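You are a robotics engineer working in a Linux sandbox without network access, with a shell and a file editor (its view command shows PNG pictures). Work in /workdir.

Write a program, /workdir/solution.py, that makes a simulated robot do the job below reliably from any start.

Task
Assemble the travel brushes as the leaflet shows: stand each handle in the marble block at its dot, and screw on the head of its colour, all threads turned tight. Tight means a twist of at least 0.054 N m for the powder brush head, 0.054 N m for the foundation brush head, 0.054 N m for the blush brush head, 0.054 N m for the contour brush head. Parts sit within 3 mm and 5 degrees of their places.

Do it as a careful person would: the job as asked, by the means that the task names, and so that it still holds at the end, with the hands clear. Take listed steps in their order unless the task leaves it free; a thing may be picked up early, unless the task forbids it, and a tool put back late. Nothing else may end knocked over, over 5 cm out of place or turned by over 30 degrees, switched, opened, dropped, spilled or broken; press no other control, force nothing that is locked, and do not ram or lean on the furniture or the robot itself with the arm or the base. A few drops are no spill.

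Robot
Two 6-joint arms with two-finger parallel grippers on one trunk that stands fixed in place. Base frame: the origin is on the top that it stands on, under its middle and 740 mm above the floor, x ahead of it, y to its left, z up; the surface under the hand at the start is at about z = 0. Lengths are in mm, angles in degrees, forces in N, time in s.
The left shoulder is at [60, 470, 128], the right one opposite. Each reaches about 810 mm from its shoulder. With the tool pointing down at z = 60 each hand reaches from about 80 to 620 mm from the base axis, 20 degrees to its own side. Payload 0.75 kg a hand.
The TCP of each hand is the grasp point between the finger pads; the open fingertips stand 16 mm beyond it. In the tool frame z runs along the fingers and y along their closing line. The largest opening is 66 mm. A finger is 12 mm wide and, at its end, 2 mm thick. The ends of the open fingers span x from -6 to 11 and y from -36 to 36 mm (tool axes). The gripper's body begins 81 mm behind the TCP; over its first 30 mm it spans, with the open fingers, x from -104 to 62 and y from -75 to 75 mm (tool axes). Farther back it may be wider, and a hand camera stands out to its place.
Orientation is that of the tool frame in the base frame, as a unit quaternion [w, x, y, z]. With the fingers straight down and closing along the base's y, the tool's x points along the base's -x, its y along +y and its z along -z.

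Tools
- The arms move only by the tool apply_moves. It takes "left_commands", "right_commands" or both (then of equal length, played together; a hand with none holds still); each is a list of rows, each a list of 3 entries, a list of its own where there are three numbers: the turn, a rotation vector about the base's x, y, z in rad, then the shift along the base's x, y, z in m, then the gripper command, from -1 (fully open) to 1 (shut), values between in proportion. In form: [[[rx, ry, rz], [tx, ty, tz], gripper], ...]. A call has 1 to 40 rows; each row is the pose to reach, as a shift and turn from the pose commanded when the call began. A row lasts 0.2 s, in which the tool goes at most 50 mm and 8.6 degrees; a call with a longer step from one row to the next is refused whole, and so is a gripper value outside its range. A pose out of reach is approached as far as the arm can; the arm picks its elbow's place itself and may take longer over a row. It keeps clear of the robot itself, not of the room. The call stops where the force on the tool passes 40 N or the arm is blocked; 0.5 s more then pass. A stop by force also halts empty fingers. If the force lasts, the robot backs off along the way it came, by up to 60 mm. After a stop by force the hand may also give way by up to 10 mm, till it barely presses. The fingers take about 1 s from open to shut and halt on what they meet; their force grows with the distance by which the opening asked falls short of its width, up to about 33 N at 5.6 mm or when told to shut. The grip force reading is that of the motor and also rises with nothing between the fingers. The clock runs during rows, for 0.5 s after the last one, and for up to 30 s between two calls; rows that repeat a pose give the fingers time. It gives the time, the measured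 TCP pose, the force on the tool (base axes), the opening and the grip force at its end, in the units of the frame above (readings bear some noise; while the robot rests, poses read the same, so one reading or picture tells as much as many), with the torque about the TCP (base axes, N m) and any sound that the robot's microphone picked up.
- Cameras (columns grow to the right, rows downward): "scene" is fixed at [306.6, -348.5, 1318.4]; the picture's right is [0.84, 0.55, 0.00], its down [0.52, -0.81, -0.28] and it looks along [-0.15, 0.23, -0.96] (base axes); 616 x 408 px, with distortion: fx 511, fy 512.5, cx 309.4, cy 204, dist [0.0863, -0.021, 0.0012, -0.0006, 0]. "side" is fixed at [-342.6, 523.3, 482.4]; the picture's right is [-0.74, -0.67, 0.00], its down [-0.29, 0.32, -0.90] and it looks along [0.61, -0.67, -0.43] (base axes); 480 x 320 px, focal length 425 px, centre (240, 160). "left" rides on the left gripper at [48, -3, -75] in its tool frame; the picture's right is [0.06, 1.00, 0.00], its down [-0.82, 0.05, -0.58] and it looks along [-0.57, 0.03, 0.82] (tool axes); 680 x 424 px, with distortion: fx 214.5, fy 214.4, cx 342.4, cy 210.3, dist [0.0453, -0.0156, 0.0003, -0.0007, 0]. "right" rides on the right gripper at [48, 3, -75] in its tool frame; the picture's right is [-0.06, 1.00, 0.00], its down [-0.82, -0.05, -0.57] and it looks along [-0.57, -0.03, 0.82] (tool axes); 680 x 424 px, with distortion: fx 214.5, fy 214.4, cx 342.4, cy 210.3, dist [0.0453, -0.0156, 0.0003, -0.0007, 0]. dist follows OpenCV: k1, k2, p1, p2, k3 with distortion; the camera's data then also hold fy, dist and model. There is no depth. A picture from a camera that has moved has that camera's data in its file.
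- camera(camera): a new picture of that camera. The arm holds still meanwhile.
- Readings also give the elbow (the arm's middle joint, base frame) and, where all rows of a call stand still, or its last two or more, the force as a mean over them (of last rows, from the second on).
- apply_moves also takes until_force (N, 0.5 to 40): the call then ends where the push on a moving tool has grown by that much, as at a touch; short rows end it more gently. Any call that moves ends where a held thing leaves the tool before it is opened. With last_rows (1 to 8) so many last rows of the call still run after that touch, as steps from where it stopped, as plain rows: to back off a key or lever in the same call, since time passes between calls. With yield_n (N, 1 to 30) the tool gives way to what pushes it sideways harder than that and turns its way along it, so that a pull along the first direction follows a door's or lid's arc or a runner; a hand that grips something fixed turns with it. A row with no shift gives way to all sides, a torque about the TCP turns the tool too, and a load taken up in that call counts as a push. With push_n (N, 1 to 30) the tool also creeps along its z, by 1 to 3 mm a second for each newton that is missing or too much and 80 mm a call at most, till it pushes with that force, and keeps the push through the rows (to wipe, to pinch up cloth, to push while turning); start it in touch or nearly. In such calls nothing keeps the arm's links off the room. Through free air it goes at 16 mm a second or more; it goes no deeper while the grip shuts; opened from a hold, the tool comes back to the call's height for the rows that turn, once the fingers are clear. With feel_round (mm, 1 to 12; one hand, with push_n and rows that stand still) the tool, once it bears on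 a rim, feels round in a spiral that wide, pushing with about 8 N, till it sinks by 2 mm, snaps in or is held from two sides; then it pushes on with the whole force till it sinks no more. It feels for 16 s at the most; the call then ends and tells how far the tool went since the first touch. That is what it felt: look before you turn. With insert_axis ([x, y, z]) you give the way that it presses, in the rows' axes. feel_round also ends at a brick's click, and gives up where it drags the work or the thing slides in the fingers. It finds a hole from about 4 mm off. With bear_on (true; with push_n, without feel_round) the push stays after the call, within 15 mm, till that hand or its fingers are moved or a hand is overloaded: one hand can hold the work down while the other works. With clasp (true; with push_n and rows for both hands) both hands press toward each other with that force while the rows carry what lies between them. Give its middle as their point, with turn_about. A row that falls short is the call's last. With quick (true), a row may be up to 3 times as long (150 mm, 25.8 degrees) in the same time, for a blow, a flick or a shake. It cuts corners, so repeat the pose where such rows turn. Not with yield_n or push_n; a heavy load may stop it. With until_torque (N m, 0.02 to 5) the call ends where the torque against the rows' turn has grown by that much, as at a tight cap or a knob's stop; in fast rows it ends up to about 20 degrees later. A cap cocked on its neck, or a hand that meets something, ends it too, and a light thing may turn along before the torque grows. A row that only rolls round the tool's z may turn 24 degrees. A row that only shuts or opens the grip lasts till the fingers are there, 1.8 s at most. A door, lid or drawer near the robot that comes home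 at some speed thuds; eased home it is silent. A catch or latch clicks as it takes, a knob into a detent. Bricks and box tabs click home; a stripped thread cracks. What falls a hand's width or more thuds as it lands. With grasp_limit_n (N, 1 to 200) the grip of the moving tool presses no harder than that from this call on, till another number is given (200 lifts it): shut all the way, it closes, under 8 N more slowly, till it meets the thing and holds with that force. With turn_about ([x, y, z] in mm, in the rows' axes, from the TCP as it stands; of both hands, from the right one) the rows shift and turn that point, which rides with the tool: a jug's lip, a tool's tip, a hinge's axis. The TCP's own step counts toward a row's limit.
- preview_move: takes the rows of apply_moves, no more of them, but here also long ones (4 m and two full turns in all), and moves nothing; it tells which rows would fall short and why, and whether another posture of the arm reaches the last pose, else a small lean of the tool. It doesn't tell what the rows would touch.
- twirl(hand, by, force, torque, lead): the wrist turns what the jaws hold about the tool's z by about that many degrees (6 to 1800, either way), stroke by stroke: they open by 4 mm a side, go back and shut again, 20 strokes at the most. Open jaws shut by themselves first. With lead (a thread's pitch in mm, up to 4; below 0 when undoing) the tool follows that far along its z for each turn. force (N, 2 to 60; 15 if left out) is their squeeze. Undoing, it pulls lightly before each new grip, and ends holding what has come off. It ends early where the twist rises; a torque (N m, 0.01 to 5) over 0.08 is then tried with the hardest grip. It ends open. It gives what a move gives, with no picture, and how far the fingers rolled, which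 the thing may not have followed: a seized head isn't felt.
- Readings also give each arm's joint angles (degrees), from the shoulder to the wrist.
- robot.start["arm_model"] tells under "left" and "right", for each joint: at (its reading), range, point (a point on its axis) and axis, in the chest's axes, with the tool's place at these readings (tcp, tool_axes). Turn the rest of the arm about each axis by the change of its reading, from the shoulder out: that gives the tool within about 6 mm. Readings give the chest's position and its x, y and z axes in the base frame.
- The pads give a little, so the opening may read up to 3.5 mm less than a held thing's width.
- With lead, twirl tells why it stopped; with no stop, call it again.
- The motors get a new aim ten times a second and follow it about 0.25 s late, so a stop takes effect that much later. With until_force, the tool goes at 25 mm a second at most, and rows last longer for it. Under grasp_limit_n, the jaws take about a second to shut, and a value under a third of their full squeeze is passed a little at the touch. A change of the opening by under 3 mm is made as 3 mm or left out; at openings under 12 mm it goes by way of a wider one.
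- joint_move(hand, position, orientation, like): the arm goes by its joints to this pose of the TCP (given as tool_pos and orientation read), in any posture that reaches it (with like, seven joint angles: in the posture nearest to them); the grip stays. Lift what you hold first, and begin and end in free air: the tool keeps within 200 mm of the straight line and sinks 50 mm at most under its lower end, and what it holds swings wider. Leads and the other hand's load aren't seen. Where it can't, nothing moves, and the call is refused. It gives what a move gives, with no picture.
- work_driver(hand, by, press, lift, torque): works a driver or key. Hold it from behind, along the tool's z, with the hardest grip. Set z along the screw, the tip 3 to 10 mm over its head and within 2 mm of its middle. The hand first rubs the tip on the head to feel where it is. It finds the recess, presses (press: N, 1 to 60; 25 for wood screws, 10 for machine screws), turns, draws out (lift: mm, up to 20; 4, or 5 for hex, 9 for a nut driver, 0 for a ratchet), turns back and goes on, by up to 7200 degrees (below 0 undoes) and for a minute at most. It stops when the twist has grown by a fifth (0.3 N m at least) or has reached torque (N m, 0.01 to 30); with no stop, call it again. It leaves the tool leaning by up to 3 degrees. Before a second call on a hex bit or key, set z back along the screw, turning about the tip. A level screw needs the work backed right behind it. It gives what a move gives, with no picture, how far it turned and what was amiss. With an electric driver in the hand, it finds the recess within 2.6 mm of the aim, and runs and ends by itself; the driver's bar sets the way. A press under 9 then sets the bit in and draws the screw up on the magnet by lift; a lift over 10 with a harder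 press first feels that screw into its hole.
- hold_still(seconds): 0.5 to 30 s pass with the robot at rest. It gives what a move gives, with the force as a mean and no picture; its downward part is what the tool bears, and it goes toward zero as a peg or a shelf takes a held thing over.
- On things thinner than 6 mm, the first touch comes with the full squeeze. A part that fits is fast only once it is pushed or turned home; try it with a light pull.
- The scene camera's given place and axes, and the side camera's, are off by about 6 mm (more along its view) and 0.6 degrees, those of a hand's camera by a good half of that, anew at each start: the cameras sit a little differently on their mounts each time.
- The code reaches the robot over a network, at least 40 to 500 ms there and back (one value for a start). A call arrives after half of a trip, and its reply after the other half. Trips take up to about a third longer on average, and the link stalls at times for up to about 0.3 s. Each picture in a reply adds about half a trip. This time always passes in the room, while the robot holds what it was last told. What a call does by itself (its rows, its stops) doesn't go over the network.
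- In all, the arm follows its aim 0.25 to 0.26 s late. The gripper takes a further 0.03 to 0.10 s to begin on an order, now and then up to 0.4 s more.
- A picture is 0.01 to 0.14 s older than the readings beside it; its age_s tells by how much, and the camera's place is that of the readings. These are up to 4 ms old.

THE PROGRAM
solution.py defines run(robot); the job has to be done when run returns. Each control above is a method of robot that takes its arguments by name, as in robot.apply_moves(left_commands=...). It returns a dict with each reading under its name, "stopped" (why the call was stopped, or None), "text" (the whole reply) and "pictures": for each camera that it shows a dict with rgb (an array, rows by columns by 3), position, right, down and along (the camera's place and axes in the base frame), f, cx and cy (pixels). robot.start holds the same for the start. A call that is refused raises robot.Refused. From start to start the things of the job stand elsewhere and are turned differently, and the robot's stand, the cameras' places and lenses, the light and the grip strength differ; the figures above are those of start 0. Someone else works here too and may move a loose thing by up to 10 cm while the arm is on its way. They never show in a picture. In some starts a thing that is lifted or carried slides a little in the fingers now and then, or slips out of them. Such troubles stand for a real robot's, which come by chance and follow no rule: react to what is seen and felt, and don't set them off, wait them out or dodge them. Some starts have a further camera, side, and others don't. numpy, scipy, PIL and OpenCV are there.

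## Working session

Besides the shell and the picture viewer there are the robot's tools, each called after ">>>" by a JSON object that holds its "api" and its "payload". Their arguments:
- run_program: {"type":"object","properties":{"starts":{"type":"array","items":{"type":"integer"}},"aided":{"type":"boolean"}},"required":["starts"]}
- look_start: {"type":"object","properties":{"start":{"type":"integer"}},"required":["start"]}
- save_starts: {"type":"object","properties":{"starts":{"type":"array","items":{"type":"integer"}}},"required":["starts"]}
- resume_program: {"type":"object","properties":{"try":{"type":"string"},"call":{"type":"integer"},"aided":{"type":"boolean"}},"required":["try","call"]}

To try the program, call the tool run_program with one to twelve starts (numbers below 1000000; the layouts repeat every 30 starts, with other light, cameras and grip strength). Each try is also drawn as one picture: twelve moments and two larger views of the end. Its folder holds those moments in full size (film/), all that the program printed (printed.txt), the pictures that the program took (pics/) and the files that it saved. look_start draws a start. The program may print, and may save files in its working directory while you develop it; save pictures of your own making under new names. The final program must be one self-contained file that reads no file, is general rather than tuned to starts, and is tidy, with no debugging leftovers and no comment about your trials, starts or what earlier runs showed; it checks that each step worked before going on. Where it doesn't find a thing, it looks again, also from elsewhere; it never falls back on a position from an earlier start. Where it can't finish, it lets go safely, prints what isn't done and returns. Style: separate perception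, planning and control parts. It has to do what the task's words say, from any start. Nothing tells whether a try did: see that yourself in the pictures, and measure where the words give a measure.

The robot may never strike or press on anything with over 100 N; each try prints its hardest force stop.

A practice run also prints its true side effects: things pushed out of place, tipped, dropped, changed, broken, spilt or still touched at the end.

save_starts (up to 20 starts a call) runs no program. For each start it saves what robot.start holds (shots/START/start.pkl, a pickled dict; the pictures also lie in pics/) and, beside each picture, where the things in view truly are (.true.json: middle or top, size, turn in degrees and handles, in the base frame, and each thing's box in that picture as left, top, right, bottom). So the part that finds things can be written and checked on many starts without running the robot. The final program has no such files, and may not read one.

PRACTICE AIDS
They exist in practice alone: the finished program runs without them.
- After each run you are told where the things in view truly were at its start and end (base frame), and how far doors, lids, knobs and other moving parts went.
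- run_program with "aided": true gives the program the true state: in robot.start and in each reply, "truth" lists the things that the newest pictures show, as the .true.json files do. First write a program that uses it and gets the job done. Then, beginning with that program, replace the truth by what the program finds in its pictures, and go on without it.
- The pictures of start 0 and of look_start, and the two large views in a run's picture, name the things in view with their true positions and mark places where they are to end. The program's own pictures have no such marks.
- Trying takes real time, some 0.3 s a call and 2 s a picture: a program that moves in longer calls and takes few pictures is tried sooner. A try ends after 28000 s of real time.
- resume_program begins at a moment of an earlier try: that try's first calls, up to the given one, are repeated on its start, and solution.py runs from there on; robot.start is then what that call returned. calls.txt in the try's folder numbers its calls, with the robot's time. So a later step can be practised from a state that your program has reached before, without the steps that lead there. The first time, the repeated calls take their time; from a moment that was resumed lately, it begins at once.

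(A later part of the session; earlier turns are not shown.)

```bash
cd /workdir && cat src/p_place.py
```

```text
# ======================================================================================
# Control: standing a handle, and screwing on a head
# ======================================================================================

TURNING_SQUEEZE = 17        # N; the pads then slip at about 0.12 N m
TIGHT_TWIST = 0.065         # N m


def begin_placing(arm):
    """Bring the held part over its place. Gives the plan for putting it there."""
    arm.other.park()
    plan = plan_placing(arm, arm.held, arm.hold)[0]
    if plan is None:
        raise Trouble(f"the {arm.hand} arm cannot bring {arm.held} to its place")
    note("placing", arm.hand, arm.held, np.degrees(wrap(plan.yaw - heading(arm.table.block[:3, 0]))))  #DEV
    arm.travel(arm.planner.posture(plan.tool(arm.hold, *plan.EXTREMES[0])))
    view = arm.look()
    see_held(arm, view)
    see_block(arm, view, 7.0)
    return plan


def foot_offset(arm, plan):
    return plan.offset(apply(arm.tool, arm.hold[:3, 3]))


def enter_socket(arm, plan):
    """Dip the butt's low corner into the socket, slide it into the socket's corner, and right it as it goes in."""
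    hold, tilt = arm.hold, plan.TILT
    arm.move(plan.tool(hold, 7, -2, tilt), step=6)
    arm.settle(plan.tool(hold, 7, -2, tilt), hold[:3, 3], across=1.0, along=3.0, tries=3)
    arm.move(plan.tool(hold, -0.5, -2, tilt), step=3)
    log = [foot_offset(arm, plan)]  #DEV
    touch = foot_offset(arm, plan)[2]
    arm.move(plan.tool(hold, touch - 0.5, 2, tilt), step=1.5)
    log += [foot_offset(arm, plan)]  #DEV
    stops = ((touch - 4, 1.5, tilt), (-6, 0.7, tilt / 2), (-9, 0, 0))
    arm.pass_through([plan.tool(hold, *stop) for stop in stops], step=1.5)
    note("enter socket", *log, foot_offset(arm, plan), arm.reply[arm.hand + "_contact_force"])  #DEV
    return foot_offset(arm, plan)[2] < -2.5


def let_down(arm, plan):
    """Lower a handle as far as it goes freely, and let go. Drawn back, it would bind and lift the block."""
    for depth in (15, 22, SOCKET_DEPTH):
        arm.move(plan.tool(arm.hold, -depth), step=3)
        note("lowered", foot_offset(arm, plan), arm.reply[arm.hand + "_contact_force"])  #DEV
        if foot_offset(arm, plan)[2] > 5 - depth:
            break
    let_go(arm, WORKING_OPENING, 55)
    plan.handle.pose = arm.table.place_of(plan.handle)
    tell(arm.robot.camera(camera=arm.hand), plan.handle)  #DEV


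def stand_handle(arm, handle):
    plan = begin_placing(arm)
    for _ in range(5):
        arm.move(plan.tool(arm.hold, 14, -2, plan.TILT), step=8)
        view = arm.look()
        see_held(arm, view)
        see_block(arm, view, 1.5)
        if enter_socket(arm, plan):
            handle.in_place = True
            return let_down(arm, plan)
        arm.move(plan.tool(arm.hold, 8), step=4)
    raise Trouble(f"{handle} does not go into its socket")


def press_home(arm, handle):
    """Take a handle that has stuck in its socket again, and lower it the rest of the way."""
    arm.other.park()
    plan = plan_placing(arm, handle)[0]
    arm.plan_opening(2 * handle.radius + 27)
    arm.travel(arm.planner.posture(backed(top_grip(handle, handle.pose, plan.yaw, handle.top_grip), 65)))
    view = arm.look()
    see_block(arm, view, 7.0)
    sighting = sight_in_place(view, handle, arm.table.parts)
    if sighting is not None and rise_of(sighting, handle) > HEIGHT_TOLERANCE:
        handle.pose, handle.doubt = sighting.pose, sighting.covariance
        close_in(arm, handle, plan.yaw, handle.top_grip, [])
        let_down(arm, plan)


def feel_tip(arm, plan):
    """The tool's height at which the head's foot, set off centre, rests on the stud's tip."""
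    arm.pass_through([plan.tool(arm.hold, 4, 5.0), plan.tool(arm.hold, -6.5, 5.0)], step=3)
    note("tip", foot_offset(arm, plan), arm.reply[arm.hand + "_contact_force"])  #DEV
    return arm.tool[2, 3]


def enter_stud(arm, plan, tip_level):
    """Touch the stud with the tilted foot, draw the foot across until its bore has caught the stud, and right it."""
    hold, tilt = arm.hold, plan.TILT
    tip = tip_level - plan.tool(hold, 0)[2, 3]
    arm.move(plan.tool(hold, tip + 7, 2.2, tilt), step=6)
    arm.settle(plan.tool(hold, tip + 7, 2.2, tilt), hold[:3, 3], across=0.8, along=3.0, tries=3)
    log = [foot_offset(arm, plan)]  #DEV
    arm.move(plan.tool(hold, tip, 2.2, tilt), step=2.5)
    log += [foot_offset(arm, plan)]  #DEV
    arm.move(plan.tool(hold, tip - 2.7, -6, tilt), step=1.2)
    log += [foot_offset(arm, plan)]  #DEV
    arm.pass_through([plan.tool(hold, tip - 3.7, -1, tilt / 2), plan.tool(hold, tip - 6)], step=1.2)
    note("enter stud", tip, *log, foot_offset(arm, plan), arm.reply[arm.hand + "_contact_force"], "SUNK", tip_level - arm.tool[2, 3])  #DEV
    return tip_level - arm.tool[2, 3] > 0.62 * STUD_LEAD_IN


def has_taken_handle(arm, plan):
    """Lift the head, and see whether the handle comes along. If it does, set both down again."""
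    height = foot_offset(arm, plan)[2]
    arm.move(plan.tool(arm.hold, height + 11), step=4)
    view = arm.look()
    see_block(arm, view, 1.0)
    if not hangs_on(view, arm.held, plan.handle, arm.table.parts):
        return False
    arm.move(plan.tool(arm.hold, height - 2), step=3)
    return True


def set_head(arm, head):
    plan = begin_placing(arm)
    for _ in range(6):
        tip_level = feel_tip(arm, plan)
        arm.pass_through([plan.tool(arm.hold, 8, 4.0), backed(plan.tool(arm.hold, 14), 0, -12)], step=6)
        view = arm.look()
        see_held(arm, view)
        see_block(arm, view, 1.5)
        plan.handle.doubt = spread([0.6, 0.6, 0.3], [0.4, 0.4, 2.0])
        see_part(arm, plan.handle, 0.1, view)
        if enter_stud(arm, plan, tip_level) or has_taken_handle(arm, plan):
            head.in_place, head.turned = True, 0.0
            arm.set_opening(WORKING_OPENING)
            arm.held, head.pose = None, arm.table.place_of(head)
            return
    raise Trouble(f"{head} does not go onto its stud")


def reach_head(arm, head):
    """Bring the open fingers around a head that is on its stud."""
    arm.other.park()
    plan = plan_placing(arm, head)[0]
    arm.plan_opening(WORKING_OPENING + 4)
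    arm.travel(arm.planner.posture(backed(turning_grip(arm.table, head, plan.yaw), head.length - 3)))
    see_block(arm, arm.look(), 7.0)
    arm.settle(backed(turning_grip(arm.table, head, plan.yaw), head.length - 3), across=1.5, along=4.0)
    arm.move(turning_grip(arm.table, head, plan.yaw), step=8)


def centre_on(arm, head):
    goal = turning_grip(arm.table, head, heading(-arm.tool[:3, 0]))
    arm.settle(goal, across=1.0, along=2.8, tries=3)
    arm.settle(goal, across=2.0, along=3.5)
    if np.linalg.norm(arm.miss(goal)[:3]) > 4.5:
        raise Trouble(f"the {arm.hand} hand does not come to {head}")


def grip_to_turn(arm, head):
    arm.set_opening(0.0, grasp_limit_n=TURNING_SQUEEZE)
    if not arm.grips(head):
        raise Trouble(f"the fingers missed {head}")


def stroke(arm, head, start, end):
    """Turn the head with the last joint. Tells whether it went freely all the way."""
    arm.roll_to(start)
    centre_on(arm, head)
    grip_to_turn(arm, head)
    with suppress(Stopped):
        arm.roll_to(end, rad(15), until_torque=0.06)
    head.turned += abs(arm.joints[5] - start)
    note("stroke", np.degrees([start, arm.joints[5], head.turned]), arm.twist, apply(inverse(head.pose), arm.tool[:3, 3]), arm.opening)  #DEV
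    arm.set_opening(WORKING_OPENING)
    return abs(arm.joints[5] - end) < rad(4)


def resisting_twist(arm, head, way):
    """How much more torque a short turn takes with the head gripped than with the fingers open."""
    arm.roll_to(arm.aim[5] + way * rad(8), rad(5))
    free = arm.twist
    grip_to_turn(arm, head)
    arm.roll_to(arm.aim[5] + way * rad(12), rad(5))
    gain = arm.twist - free
    arm.set_opening(WORKING_OPENING)
    return gain


def is_tight(arm, head, start, way):
    """The torque reading is noisy, so it is taken again until the mean is clearly on one side."""
    gains = []
    while len(gains) < 8:
        if len(gains) % 3 == 0:
            arm.roll_to(start)
            centre_on(arm, head)
        gains.append(resisting_twist(arm, head, way))
        if len(gains) >= 3 and abs(np.mean(gains) - TIGHT_TWIST) > 0.06 / np.sqrt(len(gains)):
            break
    note("resisting", np.array(gains), np.mean(gains))  #DEV
    return np.mean(gains) > TIGHT_TWIST


def screw_tight(arm, head):
    """Turn the head stroke by stroke, until the pads slip on it. Near the thread's end the strokes are short."""
    arm.move(turning_grip(arm.table, head, heading(-arm.tool[:3, 0])))
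    first, last = plan_stroke(arm, head)
    way = np.sign(last - first)
    for _ in range(24):
        length = min(abs(last - first), max(THREAD_TURN + rad(20) - head.turned, rad(60)))
        went_freely = stroke(arm, head, first, first + way * length)
        if (head.turned > THREAD_TURN or not went_freely) and is_tight(arm, head, first, way):
            arm.move(backed(arm.tool, head.length - 3), step=15)
            tell(arm.robot.camera(camera=arm.hand), head, arm.table.handles[head.colour])  #DEV
            return
    raise Trouble(f"{head} does not become tight")
```

```bash
cd /workdir && cat src/c_parts.py src/h_tracking.py src/e_block.py
```

```text
# ======================================================================================
# The things of the job, and the hand
# ======================================================================================

COLOURS = ("pink", "teal", "black", "purple")           # in the order of the block's dots
LEAFLET_ORDER = ("teal", "pink", "purple", "black")
ABSORBS = {"pink": Y, "teal": X, "black": np.ones(3) / 3, "purple": Y}
GREY = np.ones(3) / 3

# The block's frame lies in the middle of its top face, x along the sockets.
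BLOCK_HALF = (118.0, 30.0)
BLOCK_TOP = 36.0
SOCKET_HALF = 8.75
SOCKETS = {colour: X * (k - 1.5) * 62.0 for k, colour in enumerate(COLOURS)}
SOCKET_DEPTH = 27.7
DOT_OFFSET = -19.0 * Y
DOT_RADIUS = 6.5

# The leaflet's frame lies in the middle of its lower edge, x toward its back.
LEAFLET_HALF = 210.0
LEAFLET_RISE = np.array([153.0, 0.0, 265.0])

# A part's frame lies in the middle of its foot, z along its axis.
HANDLE_HALF = 8.0
HANDLE_BODY = 70.0
COLLAR_RADIUS = 7.75
COLLAR_TOP = 78.0
HANDLE_LENGTH = 85.0
STUD_LEAD_IN = 3.2          # how far a head sinks onto the stud before the thread begins
THREAD_TURN = 6 * np.pi
HEAD_RADIUS = 10.35
BAND_TOP = 12.7
FERRULE_RADIUS = 10.8
FERRULE_TOP = 27.4
HEAD_LENGTH = {"pink": 57.0, "teal": 52.0, "black": 50.0, "purple": 45.0}

# A finger's outline in the tool frame, with y counted from its pad.
FINGER_OUTLINE = np.array([[14.9, 17.1, -18.0], [8.6, 0.1, 16.7], [-1.5, -0.2, 15.8], [-19.3, 4.8, -32.0]])
FINGER_HULLS = (
    np.array([[8.6, 0, 16.7], [-1.5, 0, 15.8], [20, 31, -46], [17, 5, -42], [-30, 7, -60], [-30, 31, -60]]),
    np.array([[17, 5, -41], [23, 9, -43], [23, 70, -43], [28, 9, -56], [-30, 7, -60], [-30, 70, -60],
              [-20, 7, -85], [-20, 70, -85]]))
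FULL_OPENING = 66.0
FINGERTIP = 16.0


def box_corners(low, high):
    return np.array([[x, y, z] for x in (low[0], high[0]) for y in (low[1], high[1]) for z in (low[2], high[2])],
                    float)


def finger_points(points, opening, side):
    return (points + Y * opening / 2) * [1, side, 1]


def rounded_square(half, radius, z):
    corners = ring(radius, 16, z) @ rot(Z * np.pi / 16)
    return corners + np.sign(corners) * [half - radius, half - radius, 0]


def cylinder(radius, bottom, top):
    return np.vstack([ring(radius, 32, bottom), ring(radius, 32, top)])


BODY = np.vstack([rounded_square(5.3, 1.0, 0.0), rounded_square(7.85, 2.8, 3.4),
                  rounded_square(7.85, 2.8, 67.9), rounded_square(6.7, 1.5, HANDLE_BODY)])
COLLAR = cylinder(COLLAR_RADIUS, HANDLE_BODY, COLLAR_TOP)
STUD = np.vstack([cylinder(3.65, COLLAR_TOP, HANDLE_LENGTH - 1.4), ring(2.3, 32, HANDLE_LENGTH)])
BAND = np.vstack([ring(9.85, 32, 0.0), ring(HEAD_RADIUS, 32, BAND_TOP)])
FERRULE = np.vstack([ring(HEAD_RADIUS, 32, BAND_TOP), ring(FERRULE_RADIUS, 32, FERRULE_TOP)])
BRISTLES = {colour: np.vstack([ring(9.5, 16, FERRULE_TOP), ring(13.0, 16, length - 12), ring(8.0, 16, length)])
            for colour, length in HEAD_LENGTH.items()}


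class Part:
    """A handle or a head, and what is known of it."""

    def __init__(self, colour):
        self.colour = colour
        self.pose = None
        self.doubt = None
        self.last_place = None
        self.in_place = False
        self.done = False

    def __str__(self):
        return f"the {self.colour} {type(self).__name__.lower()}"

    @property
    def standing(self):
        return self.pose[2, 2] > 0.7

    @property
    def middle(self):
        return apply(self.pose, Z * self.length / 2)

    def forget(self):
        if self.pose is not None:
            self.last_place, self.pose = self.middle, None


class Handle(Part):
    radius = HANDLE_HALF
    length = HANDLE_LENGTH
    metal = (HANDLE_BODY, COLLAR_TOP)
    lying_heights, standing_heights = (19.0, 10.0, BLOCK_TOP + 8), (2.0,)
    top_grip, passing_grip, side_grip, top_lean = 61.0, 61.0, 24.0, rad(20)
    square, packed_standing, packed_side = True, False, "left"

    @property
    def paint(self):
        """From where to where along the handle its paint can be seen."""
        return SOCKET_DEPTH if self.in_place else 0.0, HANDLE_BODY

    @property
    def bodies(self):
        return [np.maximum(BODY, (-np.inf, -np.inf, self.paint[0])), COLLAR, STUD]


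class Head(Part):
    radius = HEAD_RADIUS
    paint, metal = (0.0, BAND_TOP), (BAND_TOP, FERRULE_TOP)
    lying_heights, standing_heights = (13.0, BLOCK_TOP + 11), (3.0, BLOCK_TOP + 1)
    top_grip, passing_grip, side_grip, top_lean = 21.0, 28.0, 4.0, 0.0
    square, packed_standing, packed_side = False, True, "right"
    turned = 0.0

    @property
    def length(self):
        return HEAD_LENGTH[self.colour]

    @property
    def bodies(self):
        return [BAND, FERRULE, BRISTLES[self.colour]]
# ======================================================================================
# Perception: following things from picture to picture
# ======================================================================================

SIZE_DOUBT = 0.02           # how far, as a share, the distance told by a part's apparent size may be off
HEIGHT_TOLERANCE = 2.8      # how far a part may stand above its place


def part_hulls(part):
    return [apply(part.pose, body) for body in part.bodies]


def hidden_by(view, parts, behind=None):
    """The pixels covered by those of these parts that are nearer than `behind`."""
    def distance(part):
        return np.linalg.norm(part.middle - view.camera[:3, 3])

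    parts = [part for part in parts if part.pose is not None and part is not behind]
    nearer = [part for part in parts if behind is None or distance(part) < distance(behind)]
    return view.outline_mask([hull for part in nearer for hull in part_hulls(part)], 4)


def follow_part(view, part, doubt, hidden=None):
    """Look for a part near its pose. Gives the sighting, with pose and covariance weighed against the doubt."""
    prior = part.pose
    ray = part.middle - view.camera[:3, 3]
    scale = view.focal[0] / np.linalg.norm(ray)
    local_ray = np.r_[prior[:3, :3].T @ ray, 0, 0, 0]
    widened = doubt + SIZE_DOUBT ** 2 * np.outer(local_ray, local_ray) + spread(0.1, 0.1)
    plane = prior[:3, :3].T @ turn_onto(Z, unit(ray))[:, :2]
    flat = plane.T @ widened[:3, :3] @ plane
    steps = np.stack(np.meshgrid(*[np.linspace(-3, 3, 21)] * 2), -1).reshape(-1, 2)
    offsets = steps @ (widened[:3, :3] @ plane @ np.linalg.inv(np.linalg.cholesky(flat)).T).T
    feet = apply(prior, offsets)
    scores = resemblance(view, part, feet, np.tile(prior[:3, 2], (len(feet), 1)), hidden)
    scores *= np.exp(-0.04 * (steps ** 2).sum(1))
    weights = np.maximum(scores - 0.8 * scores.max(), 1e-12)
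    reach = min(3.0, 2 * np.sqrt(np.trace(flat)))
    reaches = tuple(max(2.0, scale * reach * share) for share in (1.0, 0.5, 0.25, 0.0))

    def best_from(places):
        return max((Sighting(view, part, pose(prior[:3, :3], place), widened, reaches, hidden, prior)
                    for place in places), key=lambda candidate: candidate.edges * (0.3 + candidate.colours))

    sighting = best_from([prior[:3, 3], weights @ feet / weights.sum()])
    if sighting.edges < 0.7 and reach >= 3.0:
        sighting = best_from([sighting.pose[:3, 3], *feet.reshape(21, 21, 3)[4:17:3, 4:17:3].reshape(-1, 3)])
    gain = doubt @ np.linalg.inv(widened)
    change = untwist(inverse(prior) @ sighting.pose)
    sighting.pose = prior @ twist(gain @ change)
    sighting.covariance = doubt - gain @ (widened - sighting.covariance) @ gain.T
    note("follow", part, f"{sighting.colours:.2f}/{sighting.edges:.2f}", "raw", change * [1, 1, 1, 57.3, 57.3, 57.3], "at", sighting.pose[:3, 3], "sd", np.sqrt(np.diag(sighting.covariance))[:3])  #DEV
    return sighting


def follow_block(view, block, slack, parts):
    """Look for the block near its pose, or else anywhere."""
    filled = [part.colour for part in parts if part.in_place]
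    hidden = hidden_by(view, parts)
    level = flat_pose(*block[:3, 3], heading(block[:3, 0]))
    reach = view.focal[0] * slack / np.linalg.norm(block[:3, 3] - view.camera[:3, 3])
    wide, narrow = [r for r in (24, 16, 10, 6) if r < 2.5 * reach] + [4, 3, 2, 2], [5, 3, 2, 2]
    starts = [(level, wide)] + [(level @ pose(None, Y * slack * share), narrow) for share in (0, 0.5, -0.5)]
    fits = [fit_block(view, start, spread(slack, [1.0, 1.0, 2.0]), reaches, filled, hidden) for start, reaches in starts]
    fit = max(filter(None, fits), key=lambda fit: fit.matched, default=None)
    note("block", fit and (fit.matched, round(fit.share, 2), untwist(inverse(block) @ fit.pose) * [1, 1, 1, 57.3, 57.3, 57.3], fit.pose[:3, 3]), [f and f.matched for f in fits])  #DEV
    return fit or search_block(view, filled, hidden)


def search_held(view, part, hold):
    """Find a part between the pads, however far it has swung and slid in their plane."""
    def sight(guess, reaches):
        to_part = adjoint(inverse(guess) @ view.tool)
        return Sighting(view, part, guess, to_part @ spread([5.0, 0.3, 5.0], [0.3, 4.0, 0.3]) @ to_part.T, reaches)

    sightings = []
    for swing in rad(np.arange(-60, 61, 6)):
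        poses = np.array([view.tool @ pose(rot(Y * swing), (x, 0, z + 8)) @ shifted(hold, -8 * Z)
                          for x in range(-14, 15, 2) for z in range(-14, 15, 2)])
        scores = resemblance(view, part, poses[:, :3, 3], poses[:, :3, 2])
        weights = np.maximum(scores - 0.85 * scores.max(), 1e-12)
        sightings.append(sight(pose(poses[0, :3, :3], weights @ poses[:, :3, 3] / weights.sum()), (12, 8, 5, 3, 2)))
    sightings.sort(key=lambda sighting: -sighting.merit)
    return max((sight(sighting.pose, (8, 5, 3, 2, 2)) for sighting in sightings[:4]),
               key=lambda sighting: sighting.edges * (0.3 + sighting.colours))


def sight_in_place(view, part, parts):
    """A part that is at its place, or straight above it; or None."""
    hidden, doubt = hidden_by(view, parts, part), spread([0.6, 0.6, 2.5], [0.5, 0.5, 3.0 if part.square else 0.01])
    sightings = [Sighting(view, part, part.pose @ pose(None, Z * rise), doubt, reaches, hidden)
                 for rise in range(0, 25 if part.square else 5, 4) for reaches in ((5, 3, 2, 2), (2, 2))]
    best = max(sightings, key=lambda sighting: sighting.edges - 0.004 * abs(rise_of(sighting, part)))
    note("in place?", part, rise_of(best, part), best.edges, paint_seen(view, part, best.pose, hidden), [(round(float(rise_of(s, part)), 1), round(s.edges, 2)) for s in sightings[::2]])  #DEV
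    return best if best.edges > 0.55 and paint_seen(view, part, best.pose, hidden) in (part.colour, None) else None


def rise_of(sighting, part):
    return apply(inverse(part.pose), sighting.pose[:3, 3])[2]


def hangs_on(view, head, handle, parts):
    """Whether a handle hangs on the head over it, or rests in its socket."""
    lifted = pose(handle.pose[:3, :3], head.pose[:3, 3] - Z * (HANDLE_LENGTH - STUD_LEAD_IN))
    doubt, hidden = spread([0.7, 0.7, 1.5], [0.3, 0.3, 2.5]), hidden_by(view, parts, handle)
    resting, hanging = (Sighting(view, handle, guess, doubt, (3, 2, 2), hidden) for guess in (handle.pose, lifted))
    note("hangs?", resting.edges, hanging.edges, lifted[:3, 3] - handle.pose[:3, 3])  #DEV
    return hanging.edges > resting.edges + 0.15
# ======================================================================================
# Perception: the marble block
# ======================================================================================


def block_edges(filled=()):
    edges = Edges()
    for colour, socket in SOCKETS.items():
        for n in (X, Y, -X, -Y) if colour not in filled else ():
            side = np.cross(Z, n)
            edges.line(socket + (n - side) * SOCKET_HALF, socket + (n + side) * SOCKET_HALF, 5, n, GREY, 0.15)
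        rim = ring(1.0, 14)
        edges.add(socket + DOT_OFFSET + rim * DOT_RADIUS, np.cross(Z, rim), rim, ABSORBS[colour])
    length, width = BLOCK_HALF
    for s in (1, -1):
        edges.line(np.array([-length, s * width, 0]), np.array([length, s * width, 0]), 24, -s * Y, Z, 0.03)
        edges.line(np.array([s * length, -width, 0]), np.array([s * length, width, 0]), 8, -s * X, Z, 0.08)
    return edges


def fit_block(view, guess, covariance, reaches, filled=(), hidden=None):
    edges = block_edges(filled)
    fit = fit_edges(view, lambda eye: edges, guess, covariance, reaches, hidden)
    dot = np.vstack([ring(1.5, 4), ring(3.5, 8)]) + DOT_OFFSET
    paints = {colour: view.paint_at(apply(fit.pose, socket + dot), hidden) for colour, socket in SOCKETS.items()}
    agreement = sum(1 if paint == colour else -1 for colour, paint in paints.items() if paint is not None)
    return fit if fit.matched >= 45 and fit.share > 0.55 and agreement > 0 else None


def darkening(plan, width):
    """For each colour channel, how much darker spots up to this many cells wide are than their ground."""
    level = np.log(plan + 0.01) / 2.2
    kernel = cv2.getStructuringElement(cv2.MORPH_ELLIPSE, (width, width))
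    return cv2.morphologyEx(cv2.GaussianBlur(level, (0, 0), 0.7), cv2.MORPH_CLOSE, kernel) - level


def colour_evidence(dark):
    """Maps from 0 to 1 of how much a darkening looks like each colour."""
    r, g, b = np.moveaxis(dark, -1, 0)
    raw = {"pink": np.minimum(g - r, 2 * (g - b)) / 0.3, "teal": (r - np.maximum(g, b)) / 0.3,
           "black": dark.min(-1) / 0.8, "purple": np.minimum(g - b, 2 * (g - r)) / 0.3}
    return {colour: np.tanh(np.maximum(value, 0)) for colour, value in raw.items()}


def search_block(view, filled=(), hidden=None, cell=2.0):
    """Find the block anywhere on the table by its pattern of dots and sockets."""
    xs, ys = np.arange(20, 480, cell), np.arange(-340, 380, cell)
    plan, valid = view.plan_view(xs, ys, BLOCK_TOP)
    dark = cv2.GaussianBlur(darkening(plan, 13), (0, 0), 1.5)
    dots = colour_evidence(dark)
    holes = np.tanh(cv2.GaussianBlur(dark.min(-1), (0, 0), 1.5) / 0.5)
    places = np.array([SOCKETS[c] + DOT_OFFSET for c in COLOURS] + [SOCKETS[c] for c in COLOURS])
    pad = 64
    maps = [np.pad(m * valid, pad) for m in [dots[c] for c in COLOURS] + [holes] * 4]
    blurred = [cv2.GaussianBlur(cv2.dilate(m, np.ones((3, 3))), (0, 0), 1) for m in maps]
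    candidates = []
    for yaw in rad(np.arange(0, 360, 3)):
        for scale in (0.92, 0.96, 1.0, 1.04, 1.08):
            cells = np.round(places @ rot(Z * yaw).T * scale / cell).astype(int)[:, :2] + pad
            score = sum(m[j:j + len(ys), i:i + len(xs)] for m, (i, j) in zip(blurred, cells))
            row, column = np.unravel_index(score.argmax(), score.shape)
            candidates.append((score[row, column], yaw, cells + (column, row), (xs[column], ys[row])))
    candidates.sort(key=lambda candidate: -candidate[0])
    tried = []
    for _, yaw, cells, middle in candidates:
        if len(tried) == 4:
            break
        if any(abs(wrap(yaw - other)) < rad(10) for other in tried):
            continue
        tried.append(yaw)
        guess = flat_pose(*middle, BLOCK_TOP, yaw)
        spots = [(place, peak_near(m, i, j)) for place, m, (i, j) in zip(places, maps, cells)]
        spots = [(place, np.r_[(xs[0], ys[0]) + (spot - pad) * cell, BLOCK_TOP]) for place, spot in spots
                 if spot is not None]
        if len(spots) < 3:
            continue
        model, seen = (np.array(column) for column in zip(*spots))
        result = least_squares(
            lambda x: np.r_[(view.project(apply(guess @ twist(x), model)) - view.project(seen)).ravel(),
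                            x * [0.05, 0.05, 0.1, 25, 25, 1]], np.zeros(6), loss="soft_l1")
        fit = fit_block(view, guess @ twist(result.x), spread(20.0, 8.0), (8, 5, 3, 2, 2), filled, hidden)
        if fit and fit.matched >= 70:
            return fit
    return None


def peak_near(evidence, column, row, radius=3):
    window = evidence[row - radius:row + radius + 1, column - radius:column + radius + 1]
    if window.size == 0 or window.max() < 0.3:
        return None
    weights = np.maximum(window - 0.7 * window.max(), 0)
    steps = np.arange(-radius, radius + 1)
    return np.array([column + weights.sum(0) @ steps / weights.sum(), row + weights.sum(1) @ steps / weights.sum()])


def marble_colour(view, block):
    """The tint of the block's top, which is taken for white."""
    spots = np.array([[x + dx, y, 0] for x in (-62, 0, 62) for dx in range(-15, 16, 3) for y in range(-26, 27, 3)])
    pixels = view.project(apply(block, spots))
    light = sample(view.light, pixels)[view.shows(pixels)] + 1e-3
    light = light[light.max(1) < 0.9]
    return np.median(light / light[:, 1:2], axis=0) if len(light) else np.ones(3)
```

```bash
cd /workdir && cat src/n_look.py src/o_take.py
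```

```text
# ======================================================================================
# Control: looking
# ======================================================================================


def see_part(arm, part, slack, view=None):
    """Bring a part's pose up to date. It may have shifted by `slack` against this hand's reckoning."""
    view = view or arm.look()
    doubt = part.doubt + spread(slack, slack / 8)
    sighting = follow_part(view, part, doubt, hidden_by(view, arm.table.parts, part))
    if sighting.edges < 0.3:
        raise Trouble(f"{part} is not where it was")
    part.pose, part.doubt = sighting.pose, sighting.covariance
    return sighting


def recognise(arm, part):
    """As see_part, for the first look of a hand that has come to take a part from the table."""
    view = arm.look()
    sighting = see_part(arm, part, 6.5, view)
    paint = paint_seen(view, part, part.pose)
    note("recognise", part, paint, sighting.colours, sighting.edges)  #DEV
    if sighting.edges < 0.45 or paint not in (part.colour, None) or (paint is None and sighting.colours < 0.2):
        raise Trouble(f"{part} is not where it was")


def see_held(arm, view):
    """Bring the hold on a part up to date. It counts as unchanged unless a slide fits clearly better."""
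    part = arm.held
    if not arm.grips(part):
        raise Trouble(f"{part} has left the fingers")
    part.pose = view.tool @ arm.hold
    to_part = adjoint(inverse(arm.hold))
    still, slid = (follow_part(view, part, part.doubt + to_part @ slack @ to_part.T)
                   for slack in (spread(0.05, 0.05), spread([2.0, 0.05, 3.0], [0.1, 2.5, 0.1])))
    sighting = slid if slid.edges > still.edges + 0.12 else still
    if sighting.edges < 0.6:
        swung = search_held(view, part, arm.hold)
        sighting = swung if swung.edges > sighting.edges + 0.15 else sighting
        note("SWUNG" * (sighting is swung), swung.colours, swung.edges)  #DEV
    arm.hold, part.doubt = inverse(view.tool) @ sighting.pose, sighting.covariance
    part.pose = arm.tool @ arm.hold
    note("hold", "SLID" * (sighting is slid), arm.hold[:3, 3], arm.hold[:3, 2] * 57.3, sighting.edges)  #DEV


def see_block(arm, view, slack):
    """Bring the block's pose up to date."""
    table = arm.table
    fit = follow_block(view, table.block, slack, table.parts)
    if fit is None:
        raise Trouble("the block is not where it was")
    shift = max(np.linalg.norm(apply(fit.pose, socket) - apply(table.block, socket)) for socket in SOCKETS.values())
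    table.set_block(fit.pose)
    if shift > 12 + 2 * slack:
        raise Trouble("the block has been moved")


class Scout:
    """Looks around for the things of the job."""

    BEARING_VIEWS = ((-85, 25, 310), (-90, 5, 240), (-150, 10, 210), (-75, 35, 190), (-10, 10, 210), (-45, 0, 180),
                     (-120, 25, 260), (-50, 20, 270), (-100, 15, 190), (-20, 20, 300))
    SEARCH_VIEWS = ((90, 22, 260), (170, 18, 260), (20, 22, 250), (-90, 20, 260))

    def __init__(self, robot, arms, table):
        self.robot, self.arms, self.table = robot, arms, table

    def overview(self):
        for arm in self.arms:
            arm.park()
        return View(self.robot.camera(camera="scene")["pictures"]["scene"])

    def get_bearings(self):
        """Find the leaflet and the block, and learn from the block where the hands truly are."""
        table = self.table
        table.leaflet = find_leaflet([View(self.robot.start["pictures"]["scene"])])
        for arm in self.arms:
            arm.take_aim()
            arm.park()
            view = arm.picture()
            fit = fit_fingers(view, arm.kinematics.forward(view.joints), arm.opening)
            note("fingers", fit.share, (inverse(fit.pose) @ view.camera)[:3, 3])  #DEV
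            arm.model.set_seat(fit, view.camera)
        scene = self.overview()
        table.leaflet = find_leaflet([scene]) if table.leaflet is None else table.leaflet
        calibration = Calibration({arm.hand: arm.model for arm in self.arms})
        views = []
        for arm in self.arms:
            views += [(arm, view) for view in self.study_block(arm, calibration)]
            calibration.refit()
            table.set_block(calibration.block)
            arm.park()
        for arm, view in views:
            view.camera = arm.model.tool(view.joints) @ arm.model.mount()
        table.leaflet = find_leaflet([scene] + [view for _, view in views])

    def study_block(self, arm, calibration):
        table, side, views, whites = self.table, SIDE[arm.hand], [], []
        for yaw, pitch, distance in self.BEARING_VIEWS:
            middle = np.array([250.0, 30.0, BLOCK_TOP]) if table.block is None else table.block[:3, 3]
            postures = (arm.planner.vantage(middle + Y * side * back, rad(yaw * side), rad(pitch), distance)
                        for back in (0, 30, 60, 100))
            q = next((q for q in postures if q is not None), None)
            if q is None:
                continue
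            arm.travel(q)
            view = arm.look()
            fit = search_block(view)
            note("block", fit and (fit.matched, round(fit.share, 2), fit.pose[:3, 3], np.degrees(heading(fit.pose[:3, 0])).round(1)), level=2)  #DEV
            if fit:
                calibration.add(arm.hand, view, fit)
                table.set_block(flat_pose(*fit.pose[:2, 3], BLOCK_TOP, heading(fit.pose[:3, 0])))
                views.append(view)
                whites.append(marble_colour(view, fit.pose))
            if len(views) == 6:
                break
        if len(views) < 2:
            raise Trouble(f"the {arm.hand} hand does not find the block")
        arm.white = np.median(whites, axis=0)
        return views

    def tour(self, stops):
        """Views of these places, each from the arm on its side, at the given yaw, pitch and distance."""
        for place, (yaw, pitch, distance) in stops:
            near = sorted(self.arms, key=lambda arm: np.linalg.norm(place - arm.kinematics.shoulder))
            for arm in sorted(near, key=lambda arm: arm.held is not None):
                q = arm.planner.vantage(place, rad(yaw), rad(pitch), distance)
                if q is not None:
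                    arm.other.park()
                    arm.travel(q)
                    yield arm, arm.look()
                    break

    def find_block(self):
        table = self.table
        filled = [part.colour for part in table.parts if part.in_place]
        places = [table.block[:3, 3] + shift for shift in (0, Y * 90, -Y * 90)]
        for arm, view in self.tour((place, (yaw, 15, 320)) for yaw in (90, -90, 170, 10) for place in places):
            held = hidden_by(view, [arm.held] if arm.held else [])
            fit = search_block(view, filled, held)
            note("find block", fit and (fit.matched, fit.share, fit.pose[:3, 3]))  #DEV
            if fit:
                return table.set_block(fit.pose)
        raise Trouble("the block is not to be found")

    def find(self, part):
        """Look for a part: where it last was, on the side where it is packed, then all over the table."""
        side = SIDE[part.packed_side]
        likely = [np.array([250.0, 250.0 * side, 10.0])]
        if part.last_place is not None:
            likely.insert(0, np.r_[part.last_place[:2], 10.0])
        elsewhere = [np.array([x, y * side, 10.0]) for x, y in
                     ((250, 20), (250, -230), (120, 150), (120, -150), (370, 380), (370, -380), (390, 0))]
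        stops = [(place, view) for place in likely for view in self.SEARCH_VIEWS[:3]]
        stops += [(place, view) for view in self.SEARCH_VIEWS for place in elsewhere]
        for _, view in self.tour(stops):
            self.scan(view, type(part))
            if part.pose is not None:
                return
        raise Trouble(f"{part} is not to be found")

    def scan(self, view, kind):
        for part in self.table.parts:
            if isinstance(part, kind) and part.pose is None:
                sighting = search_part(view, part, self.table.may_hold, hidden_by(view, self.table.parts))
                if sighting:
                    part.pose, part.doubt = sighting.pose, resting_doubt(part, sighting.pose, 3.0)
                    note("found", part, part.middle, part.pose[:3, 2], sighting.colours, sighting.edges)  #DEV

    def rises(self, parts, arm=None):
        """How far these parts stand above their places, as this hand sees it, or else as seen from the block's sides.

        Parts that are not seen at their places are left out.
        """
        table, rises = self.table, {}
        yaw = np.degrees(heading(table.block[:3, 0]))
        stops = [(table.block[:3, 3] + Z * 30, (yaw + turn, pitch, 230))
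                 for pitch in (35, 20) for turn in (90, -90, 55, -125, 125, -55)]
        for viewer, view in islice(chain([(arm, arm.look())] if arm else [], self.tour(stops)), 4):
            with suppress(Trouble):
                see_block(viewer, view, 7.0)
                for part in parts:
                    sighting = sight_in_place(view, part, table.parts)
                    if sighting is not None:
                        rises[part] = min(rise_of(sighting, part), rises.get(part, np.inf))
            if all(rises.get(part, np.inf) < HEIGHT_TOLERANCE for part in parts):
                break
        return rises
# ======================================================================================
# Control: taking and putting down
# ======================================================================================

FULL_SQUEEZE = 200


def shut_on(arm, part):
    arm.set_opening(0.0, grasp_limit_n=FULL_SQUEEZE)
    note("grip", arm.hand, part, arm.opening)  #DEV
    if not arm.grips(part):
        raise Trouble(f"the fingers missed {part}")
    hold = inverse(arm.tool) @ part.pose
    axis = unit(hold[:3, 2] * [1, 0, 1])
    R = turn_onto(hold[:3, 2], axis) @ hold[:3, :3]
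    if part.square:
        R = R @ rot(Z * wrap(heading(R.T @ Y), np.pi / 2))
    note("hold before centring", hold[:3, 3], hold[:3, 2], level=2)  #DEV
    arm.held, arm.hold = part, pose(R, hold[:3, 3] * [1, 0, 1])
    part.doubt = part.doubt + spread(0.3, 0.3)


def let_go(arm, opening, back):
    arm.set_opening(opening)
    arm.held = None
    arm.move(backed(arm.tool, back), step=15)


def take_lying(arm, part, lean):
    arm.other.park()
    arm.plan_opening(FULL_OPENING)
    arm.travel(arm.planner.posture(backed(side_grip(part, lean), 55), None, rad(6)))
    recognise(arm, part)
    arm.plan_opening(2 * part.radius + 22)
    arm.move(backed(side_grip(part, lean), 25))
    see_part(arm, part, 0.5)
    arm.move(side_grip(part, lean), step=10)
    arm.settle(side_grip(part, lean), across=1.2, along=1.5, tries=3)
    shut_on(arm, part)
    arm.move(backed(arm.tool, 35), step=12)
    see_held(arm, arm.look())


def close_in(arm, part, yaw, height, stations):
    """Come up to an upright part by way of these stations, looking at each, and grip it from above."""
    arm.plan_opening(2 * part.radius + 27)
    for station in stations:
        arm.move(backed(top_grip(part, part.pose, yaw, height), *station), step=15)
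        see_part(arm, part, 0.4)
    arm.move(top_grip(part, part.pose, yaw, height), step=12)
    see_part(arm, part, 0.3)
    arm.settle(top_grip(part, part.pose, yaw, height), across=0.7)
    shut_on(arm, part)


def take_standing(arm, part, yaw):
    arm.other.park()
    arm.plan_opening(FULL_OPENING)
    arm.travel(arm.planner.posture(backed(top_grip(part, part.pose, yaw, part.top_grip), 62, 50)))
    recognise(arm, part)
    close_in(arm, part, yaw, part.top_grip, [(45, 0)])
    arm.move(shifted(arm.tool, Z * 16), step=5)
    arm.move(shifted(arm.tool, Z * 45))
    see_held(arm, arm.look())


def hand_over(giver, taker):
    """The giver, which holds a part by its foot, offers it upright; the taker grips it from above."""
    part, yaw = giver.held, rad(90) * SIDE[giver.hand]
    taker.park()
    giver.travel(giver.planner.posture(*offering(giver.hand, giver.hold)))
    see_held(giver, giver.look())
    giver.settle(offering(giver.hand, giver.hold)[0], across=5, along=5, tries=2)
    giver.held = None
    try:
        taker.plan_opening(FULL_OPENING)
        first = backed(top_grip(part, part.pose, yaw, part.passing_grip), 15 if part.square else 40, 70)
        taker.travel(taker.planner.posture(first))
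        see_part(taker, part, 7.0)
        close_in(taker, part, yaw, part.passing_grip, [(3 if part.square else 15, 32)])
    except Trouble:
        giver.held = part
        raise
    let_go(giver, 2 * part.radius + 24, 70)
    see_held(taker, taker.look())


def put_down(arm, scene, taker=None):
    """Stand or lay what the arm holds on the bare table."""
    part = arm.held
    spot, yaw = plan_put_down(arm, *bare_spots(scene), taker)
    note("put down", part, spot, np.degrees(yaw))  #DEV
    arm.travel(arm.planner.posture(resting_grip(part, arm.hold, spot + Z * 30, yaw)))
    see_held(arm, arm.look())
    for depth in (3.0, 7.0, 11.0):
        goal = resting_grip(part, arm.hold, spot - Z * depth, yaw)
        arm.move(goal, step=6)
        note("down", arm.tool[2, 3] - goal[2, 3] - depth, arm.reply[arm.hand + "_contact_force"])  #DEV
        if arm.tool[2, 3] - goal[2, 3] > 2.8:
            break
    let_go(arm, 2 * part.radius + 22, 60)
    part.doubt = resting_doubt(part, part.pose, 2.0)
```

```bash
cd /workdir && cat src/m_arm.py src/a_zdev.py; cat dev/lg.sh; cat dev/x_common.py dev/exp11.py
```

```text
# ======================================================================================
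# Control: one arm
# ======================================================================================


def read_pose(reply, hand):
    w, x, y, z = reply[hand + "_orientation"]
    return pose(Rotation.from_quat([x, y, z, w]).as_matrix(), reply[hand + "_tool_pos"])


def blend(a, b, share):
    step = pose_error(b, a) * share
    return pose(rot(step[3:]) @ a[:3, :3], a[:3, 3] + step[:3])


class Arm:
    """Moves one arm to true poses, allowing for the sag and friction of its joints."""

    def __init__(self, robot, hand, table):
        self.robot, self.hand, self.table = robot, hand, table
        self.kinematics = Kinematics(robot.start["arm_model"][hand], np.array(robot.start["chest position"]))
        self.model = ArmModel(self.kinematics)
        self.planner = Planner(self)
        self.other = None
        self.grip = -1.0
        self.held, self.hold = None, None
        self.read(robot.start)
        self.aim = self.joints.copy()
        self.slack = np.zeros(6)
        self.parked = False
        self.given_mounts = []
        self.white = np.ones(3)

    # ---- readings

    def read(self, reply):
        q = rad(np.array(reply[self.hand + "_joint angles"])[MOVING_JOINTS])
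        T, J = self.kinematics.jacobian(q)
        self.read_pose = read_pose(reply, self.hand)
        weights = np.r_[np.full(3, 1 / 0.1), np.full(3, 1 / rad(0.06))]
        system = np.vstack([J * weights[:, None], np.eye(6) / rad(0.05)])
        error = np.r_[pose_error(self.read_pose, T) * weights, np.zeros(6)]
        self.joints = q + np.linalg.lstsq(system, error, rcond=None)[0]
        self.opening = reply[self.hand + "_opening"]
        self.twist = reply[self.hand + "_torque"][2]
        if self.held is not None:
            self.held.pose = self.tool @ self.hold
        self.reply = reply  #DEV
        clock(reply)  #DEV

    @property
    def tool(self):
        return self.model.tool(self.joints)

    def grips(self, part):
        return abs(self.opening - (2 * part.radius - 1.3)) < 3.3

    def picture(self):
        view = View(self.robot.camera(camera=self.hand)["pictures"][self.hand])
        self.given_mounts.append(inverse(self.read_pose) @ view.camera)
        first = self.given_mounts[0]
        given = first @ twist(np.median([untwist(inverse(first) @ m) for m in self.given_mounts], axis=0))
        T, J = self.kinematics.jacobian(self.joints)
        error = pose_error(view.camera @ inverse(given), T)
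        system = np.vstack([J * TURN_WEIGHT[:, None], np.eye(6) * 20])
        view.joints = self.joints + np.linalg.lstsq(system, np.r_[error * TURN_WEIGHT, np.zeros(6)], rcond=None)[0]
        return view

    def look(self):
        """A new picture, with the true pose of its camera and the fingers masked."""
        view = self.picture()
        view.tool = self.model.tool(view.joints)
        view.camera = view.tool @ self.model.mount()
        view.hidden = view.outline_mask(finger_hulls(view.tool, self.opening))
        view.white = self.white
        keep(self, view)  #DEV
        return view

    # ---- rows

    def friction(self, q):
        """The middle and half width of the band in which each joint ignores its aim."""
        load = self.kinematics.leverage(q)
        middle = rad([0, -0.186 * load[1], -0.094 - 0.066 * load[2], -0.1 * load[3], -0.1 * load[4], 0])
        half = rad([0.12, 0.4 + 0.097 * abs(load[1]), 0.33, 0.1, 0.2, 0.15])
        return middle, half

    def play(self, aims, **options):
        """Send these joint aims as rows, split where a step is longer than a row can be."""
        self.parked = False
        poses, last, last_pose = [], self.aim, self.kinematics.forward(self.aim)
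        for aim in aims:
            goal = self.kinematics.forward(aim)
            step = pose_error(goal, last_pose)
            count = int(max(np.linalg.norm(step[:3]) / 45, np.linalg.norm(step[3:]) / rad(8))) + 1
            if np.all(aim[:5] == last[:5]):
                count = int(abs(aim[5] - last[5]) / rad(23)) + 1
            poses += [last + (aim - last) * k / count for k in range(1, count + 1)]
            last, last_pose = aim, goal
        for first in range(0, len(poses), 40):
            start = self.kinematics.forward(self.aim)
            steps = [pose_error(self.kinematics.forward(aim), start) for aim in poses[first:first + 40]]
            rows = [[step[3:].tolist(), (step[:3] / 1000).tolist(), self.grip] for step in steps]
            reply = self.robot.apply_moves(**{self.hand + "_commands": rows}, **options)
            before = self.aim - self.joints
            turned = self.joints
            self.aim = poses[first:first + 40][-1]
            self.read(reply)
            half = self.friction(self.joints)[1]
            self.slack = np.clip(self.slack + self.aim - self.joints - before, -half, half)
            moved = self.joints - turned
            self.slack += (np.sign(moved) * half - self.slack) * ramp(np.abs(moved), rad(0.06), rad(0.16))
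            if reply["stopped"]:
                note("STOPPED", self.hand, reply["stopped"][:110], reply[self.hand + "_contact_force"], np.degrees(self.joints))  #DEV
                self.take_aim()
                raise Stopped(f"the {self.hand} arm {reply['stopped']}")

    def aims_for(self, path, push=0.85):
        """Aims that lead each joint by its friction, so that it follows the path of joint readings."""
        aims, last, lead = [], self.joints, np.zeros(6)
        for q in path:
            middle, half = self.friction(q)
            if np.any(q != last):
                lead = np.tanh((q - last) / rad(0.04))
            aims.append(q + middle + push * half * lead)
            last = q
        return aims

    def take_aim(self):
        """Give the motors the present posture as their aim, so that the aim is known exactly."""
        aim = self.joints + self.friction(self.joints)[0]
        goal = self.kinematics.forward(aim)
        x, y, z, w = Rotation.from_matrix(goal[:3, :3]).as_quat().tolist()
        like = np.insert(np.degrees(aim), 2, 0.0).tolist()
        self.aim, self.slack = self.joints.copy(), np.zeros(6)
        try:
            self.read(self.robot.joint_move(hand=self.hand, position=goal[:3, 3].tolist(), orientation=[w, x, y, z],
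                                            like=like))
        except self.robot.Refused:
            note("TAKE AIM REFUSED")  #DEV
            return
        self.aim = aim

    # ---- moves

    def line(self, start, seed, goal, step):
        """Joint readings along a straight line."""
        change = pose_error(goal, start)
        count = int(max(np.linalg.norm(change[:3]) / step, np.linalg.norm(change[3:]) / rad(7))) + 1
        path = []
        for k in range(1, count + 1):
            seed = self.model.solve(blend(start, goal, k / count), seed)
            if seed is None:
                raise Trouble(f"the {self.hand} arm does not reach")
            path.append(seed)
        return path

    def follow(self, path, rest=1, **options):
        before = self.joints  #DEV
        self.play(self.aims_for(path + path[-1:] * rest), **options)
        record(self, "follow", before, path)  #DEV
        if len(path) > 1:
            self.slack = np.tanh((path[-1] - path[-2]) / rad(0.04)) * self.friction(self.joints)[1]

    def move(self, goal, step=30.0, rest=1, **options):
        self.follow(self.line(self.tool, self.joints, goal, step), rest, **options)

    def pass_through(self, goals, step):
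        path, start = [self.joints], self.tool
        for goal in goals:
            path, start = path + self.line(start, path[-1], goal, step), goal
        self.follow(path[1:])

    def travel(self, q):
        if q is None:
            raise Trouble(f"the {self.hand} arm does not reach")
        self.follow(self.planner.route(q))

    def park(self):
        if not self.parked:
            side = SIDE[self.hand]
            self.travel(self.planner.posture(pose(downward(rad(-20 * side)), (330, 370 * side, 215))))
            self.parked = True

    def miss(self, goal, point=(0, 0, 0)):
        """The shift of this point of the tool, and the turn, that are left to the goal, in the tool's axes."""
        tool = self.tool
        return (np.array([apply(goal, point) - apply(tool, point), pose_error(goal, tool)[3:]]) @ tool[:3, :3]).ravel()

    def nudge(self, goal, point, wrist_only):
        """A short step, made as a change of the present aims. The wrist's joints stick the least."""
        T, J = self.kinematics.jacobian(self.joints + self.model.correction(self.joints), point)
        J, miss = np.kron(np.eye(2), T[:3, :3].T) @ J, self.miss(goal, point)
        if wrist_only:
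            change = np.r_[0, 0, 0, np.linalg.lstsq(J[[0, 1, 5], 3:], miss[[0, 1, 5]], rcond=None)[0]]
        else:
            change = np.linalg.lstsq(J, miss, rcond=None)[0]
        middle, half = self.friction(self.joints)
        lead = self.aim - self.joints - middle
        slack = np.clip(np.clip(self.slack, lead - rad(0.3), lead + rad(0.3)), -half, half)
        take_up = (np.sign(change) * half - slack) * ramp(np.abs(change), rad(0.02), rad(0.08))
        before = self.joints  #DEV
        self.play([self.aim + change + 0.85 * take_up])
        record(self, "wrist" if wrist_only else "settle", before, [before + change])  #DEV
        note("nudge", self.hand, "w" * int(wrist_only), miss[:3], self.miss(goal, point) * [1, 1, 1, 57.3, 57.3, 57.3], level=2)  #DEV

    def settle(self, goal, point=(0, 0, 0), across=0.5, along=2.5, tries=5):
        """Work off what friction leaves of the way to the goal, for one point of the tool."""
        for _ in range(tries):
            miss = self.miss(goal, point)
            sideways = np.hypot(*miss[:2])
            if sideways < across and abs(miss[2]) < along:
                break
            self.nudge(goal, point, sideways < 4.0 and abs(miss[2]) < along)

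    def roll_to(self, angle, step=rad(22), **options):
        """Turn the last joint alone."""
        count = int(abs(angle - self.aim[5]) / step) + 1
        self.play([np.r_[self.aim[:5], a] for a in np.linspace(self.aim[5], angle, count + 1)[1:]], **options)

    def plan_opening(self, opening):
        """The fingers go to this opening during the next move."""
        self.grip = float(np.clip(1 - 2 * opening / FULL_OPENING, -1, 1))

    def set_opening(self, opening, **options):
        """Move the fingers while the arm comes to rest where it is."""
        self.plan_opening(opening)
        self.play([self.joints + self.friction(self.joints)[0]] * 3, **options)
import pickle, atexit  #DEV
_DEV = {"t": 0.0, "n": 0, "views": []}  #DEV
np.set_printoptions(precision=2, suppress=True, linewidth=220)  #DEV
def clock(reply):  #DEV
    _DEV["t"] = max(_DEV["t"], reply["time"])  #DEV
def note(*args, level=1):  #DEV
    with open("log.txt", "a") as f: print(f"{_DEV['t']:.0f}" + " " * level, *[round(float(a), 2) if isinstance(a, (float, np.floating)) else a for a in args], file=f)  #DEV
def keep(arm, view):  #DEV
    _DEV["n"] += 1; view.number = _DEV["n"]  #DEV
    rgb = np.round(255 * view.light ** (1 / 2.2)).astype(np.uint8)  #DEV
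    pickle.dump(dict(png=cv2.imencode(".png", rgb)[1], hand=arm.hand, parts=[(type(p).__name__, p.colour, p.pose, p.doubt, p.in_place) for p in arm.planner.table.parts], block=arm.planner.table.block, held=str(arm.held), other=(arm.other.tool, arm.other.opening), camera=view.camera, tool=view.tool, opening=arm.opening, joints=view.joints, t=_DEV["t"], focal=view.focal, centre=view.centre, lens=view.lens, white=view.white), open(f"v{view.number:03d}.pkl", "wb"))  #DEV
    note("view", view.number, arm.hand, view.tool[:3, 3], arm.opening, level=2)  #DEV
class Counting:  #DEV
    def __init__(self, robot, calls=0): self.robot, self.calls, self.start, self.Refused = robot, calls, robot.start, robot.Refused  #DEV
    def __getattr__(self, name):  #DEV
        self.calls += 1; return getattr(self.robot, name)  #DEV
def checkpoint(job, name):  #DEV
    class P(pickle.Pickler):  #DEV
        def persistent_id(self, o): return "robot" if o is job.robot else o.__name__ if isinstance(o, type) and globals().get(o.__name__) is o else None  #DEV
    for arm in job.arms: arm.reply = {k: v for k, v in arm.reply.items() if k != "pictures"}  #DEV
    with open(f"ck_{name}.pkl", "wb") as f: P(f).dump((job, dict(_DEV), job.robot.calls))  #DEV
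    note("CHECKPOINT", name, "call", job.robot.calls)  #DEV
def restore(robot, data):  #DEV
    import io, base64, zlib  #DEV
    counting = Counting(robot)  #DEV
    class U(pickle.Unpickler):  #DEV
        def persistent_load(self, name): return counting if name == "robot" else globals()[name]  #DEV
    job, dev, counting.calls = U(io.BytesIO(zlib.decompress(base64.b64decode(data)))).load(); _DEV.update(dev)  #DEV
    return job  #DEV
def truths(reply):  #DEV
    tr = reply.get("truth", []); return {t["name"]: t for t in (tr if isinstance(tr, list) else tr["things"])}  #DEV
def true_name(part): return part.colour + " brush handle" if isinstance(part, Handle) else dict(pink="powder", teal="foundation", black="blush", purple="contour")[part.colour] + " brush head"  #DEV
def tell(reply, *parts):  #DEV
    for part in parts:  #DEV
        t = truths(reply).get(true_name(part)); t and note("TRUE", part, t["centre"], t["yaw"], t["tilt"], t.get("foot_top_z"))  #DEV
def record(arm, kind, before, path):  #DEV
    with open("moves.pkl", "ab") as f: pickle.dump(dict(hand=arm.hand, kind=kind, t=_DEV["t"], before=before, path=path[-3:], count=len(path), aim=arm.aim, reached=arm.joints, load=arm.kinematics.leverage(arm.joints)), f)  #DEV
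#!/bin/bash
# lg.sh RUN pattern [t0 t1] [width]
awk -v a=${3:-0} -v b=${4:-99999} '$1>=a && $1<=b' /workdir/runs/$1/log.txt | grep -E "$2" | sed -E 's/np.float64//g; s/array//g; s/ the / /g; s/\.0,/,/g; s/the commanded pose.*//; s/  +/ /g; s/\[ /[/g; s/ \]/]/g; s/'"'"'succeeds'"'"', //; s/'"'"'//g' | cut -c1-${5:-150}
def true_pose(p,t):
    c=np.array(t['centre'])
    if isinstance(p,Handle):
        h=rot(Z*rad(t['yaw']+90))@X; return part_pose(c-h*42.5,h)
    return part_pose(np.r_[c[:2],4.],Z)
def from_truth(job,kind=Part):
    T=truths(job.robot.start)
    for p in job.table.parts:
        if isinstance(p,kind) and p.pose is None:
            p.pose=true_pose(p,T[true_name(p)]); p.doubt=resting_doubt(p,p.pose,2.0)
def run(robot):
    try: run1(robot)
    except Exception:
        import traceback; note(traceback.format_exc())
_enter=enter_stud; _seen=set()
def enter_stud(arm,plan,level):
    c=arm.held.colour; first=c not in _seen; _seen.add(c)
    if c=='teal' and first:
        note('DELIBERATE MISS'); old=plan.handle.pose
        plan.handle.pose=shifted(old,rot(Z*plan.yaw)@X*5.5); r=_enter(arm,plan,level); plan.handle.pose=old
    else: r=_enter(arm,plan,level)
    T=truths(arm.robot.camera(camera=arm.hand)); z=T[true_name(arm.held)]['foot_top_z'][0]
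    note('ENTERED? mine',r,'true',z<91.6,z)
    if c=='purple' and first and r: note('DELIBERATE DENIAL'); return False
    return r
def run1(robot): Job(Counting(robot)).run()
```

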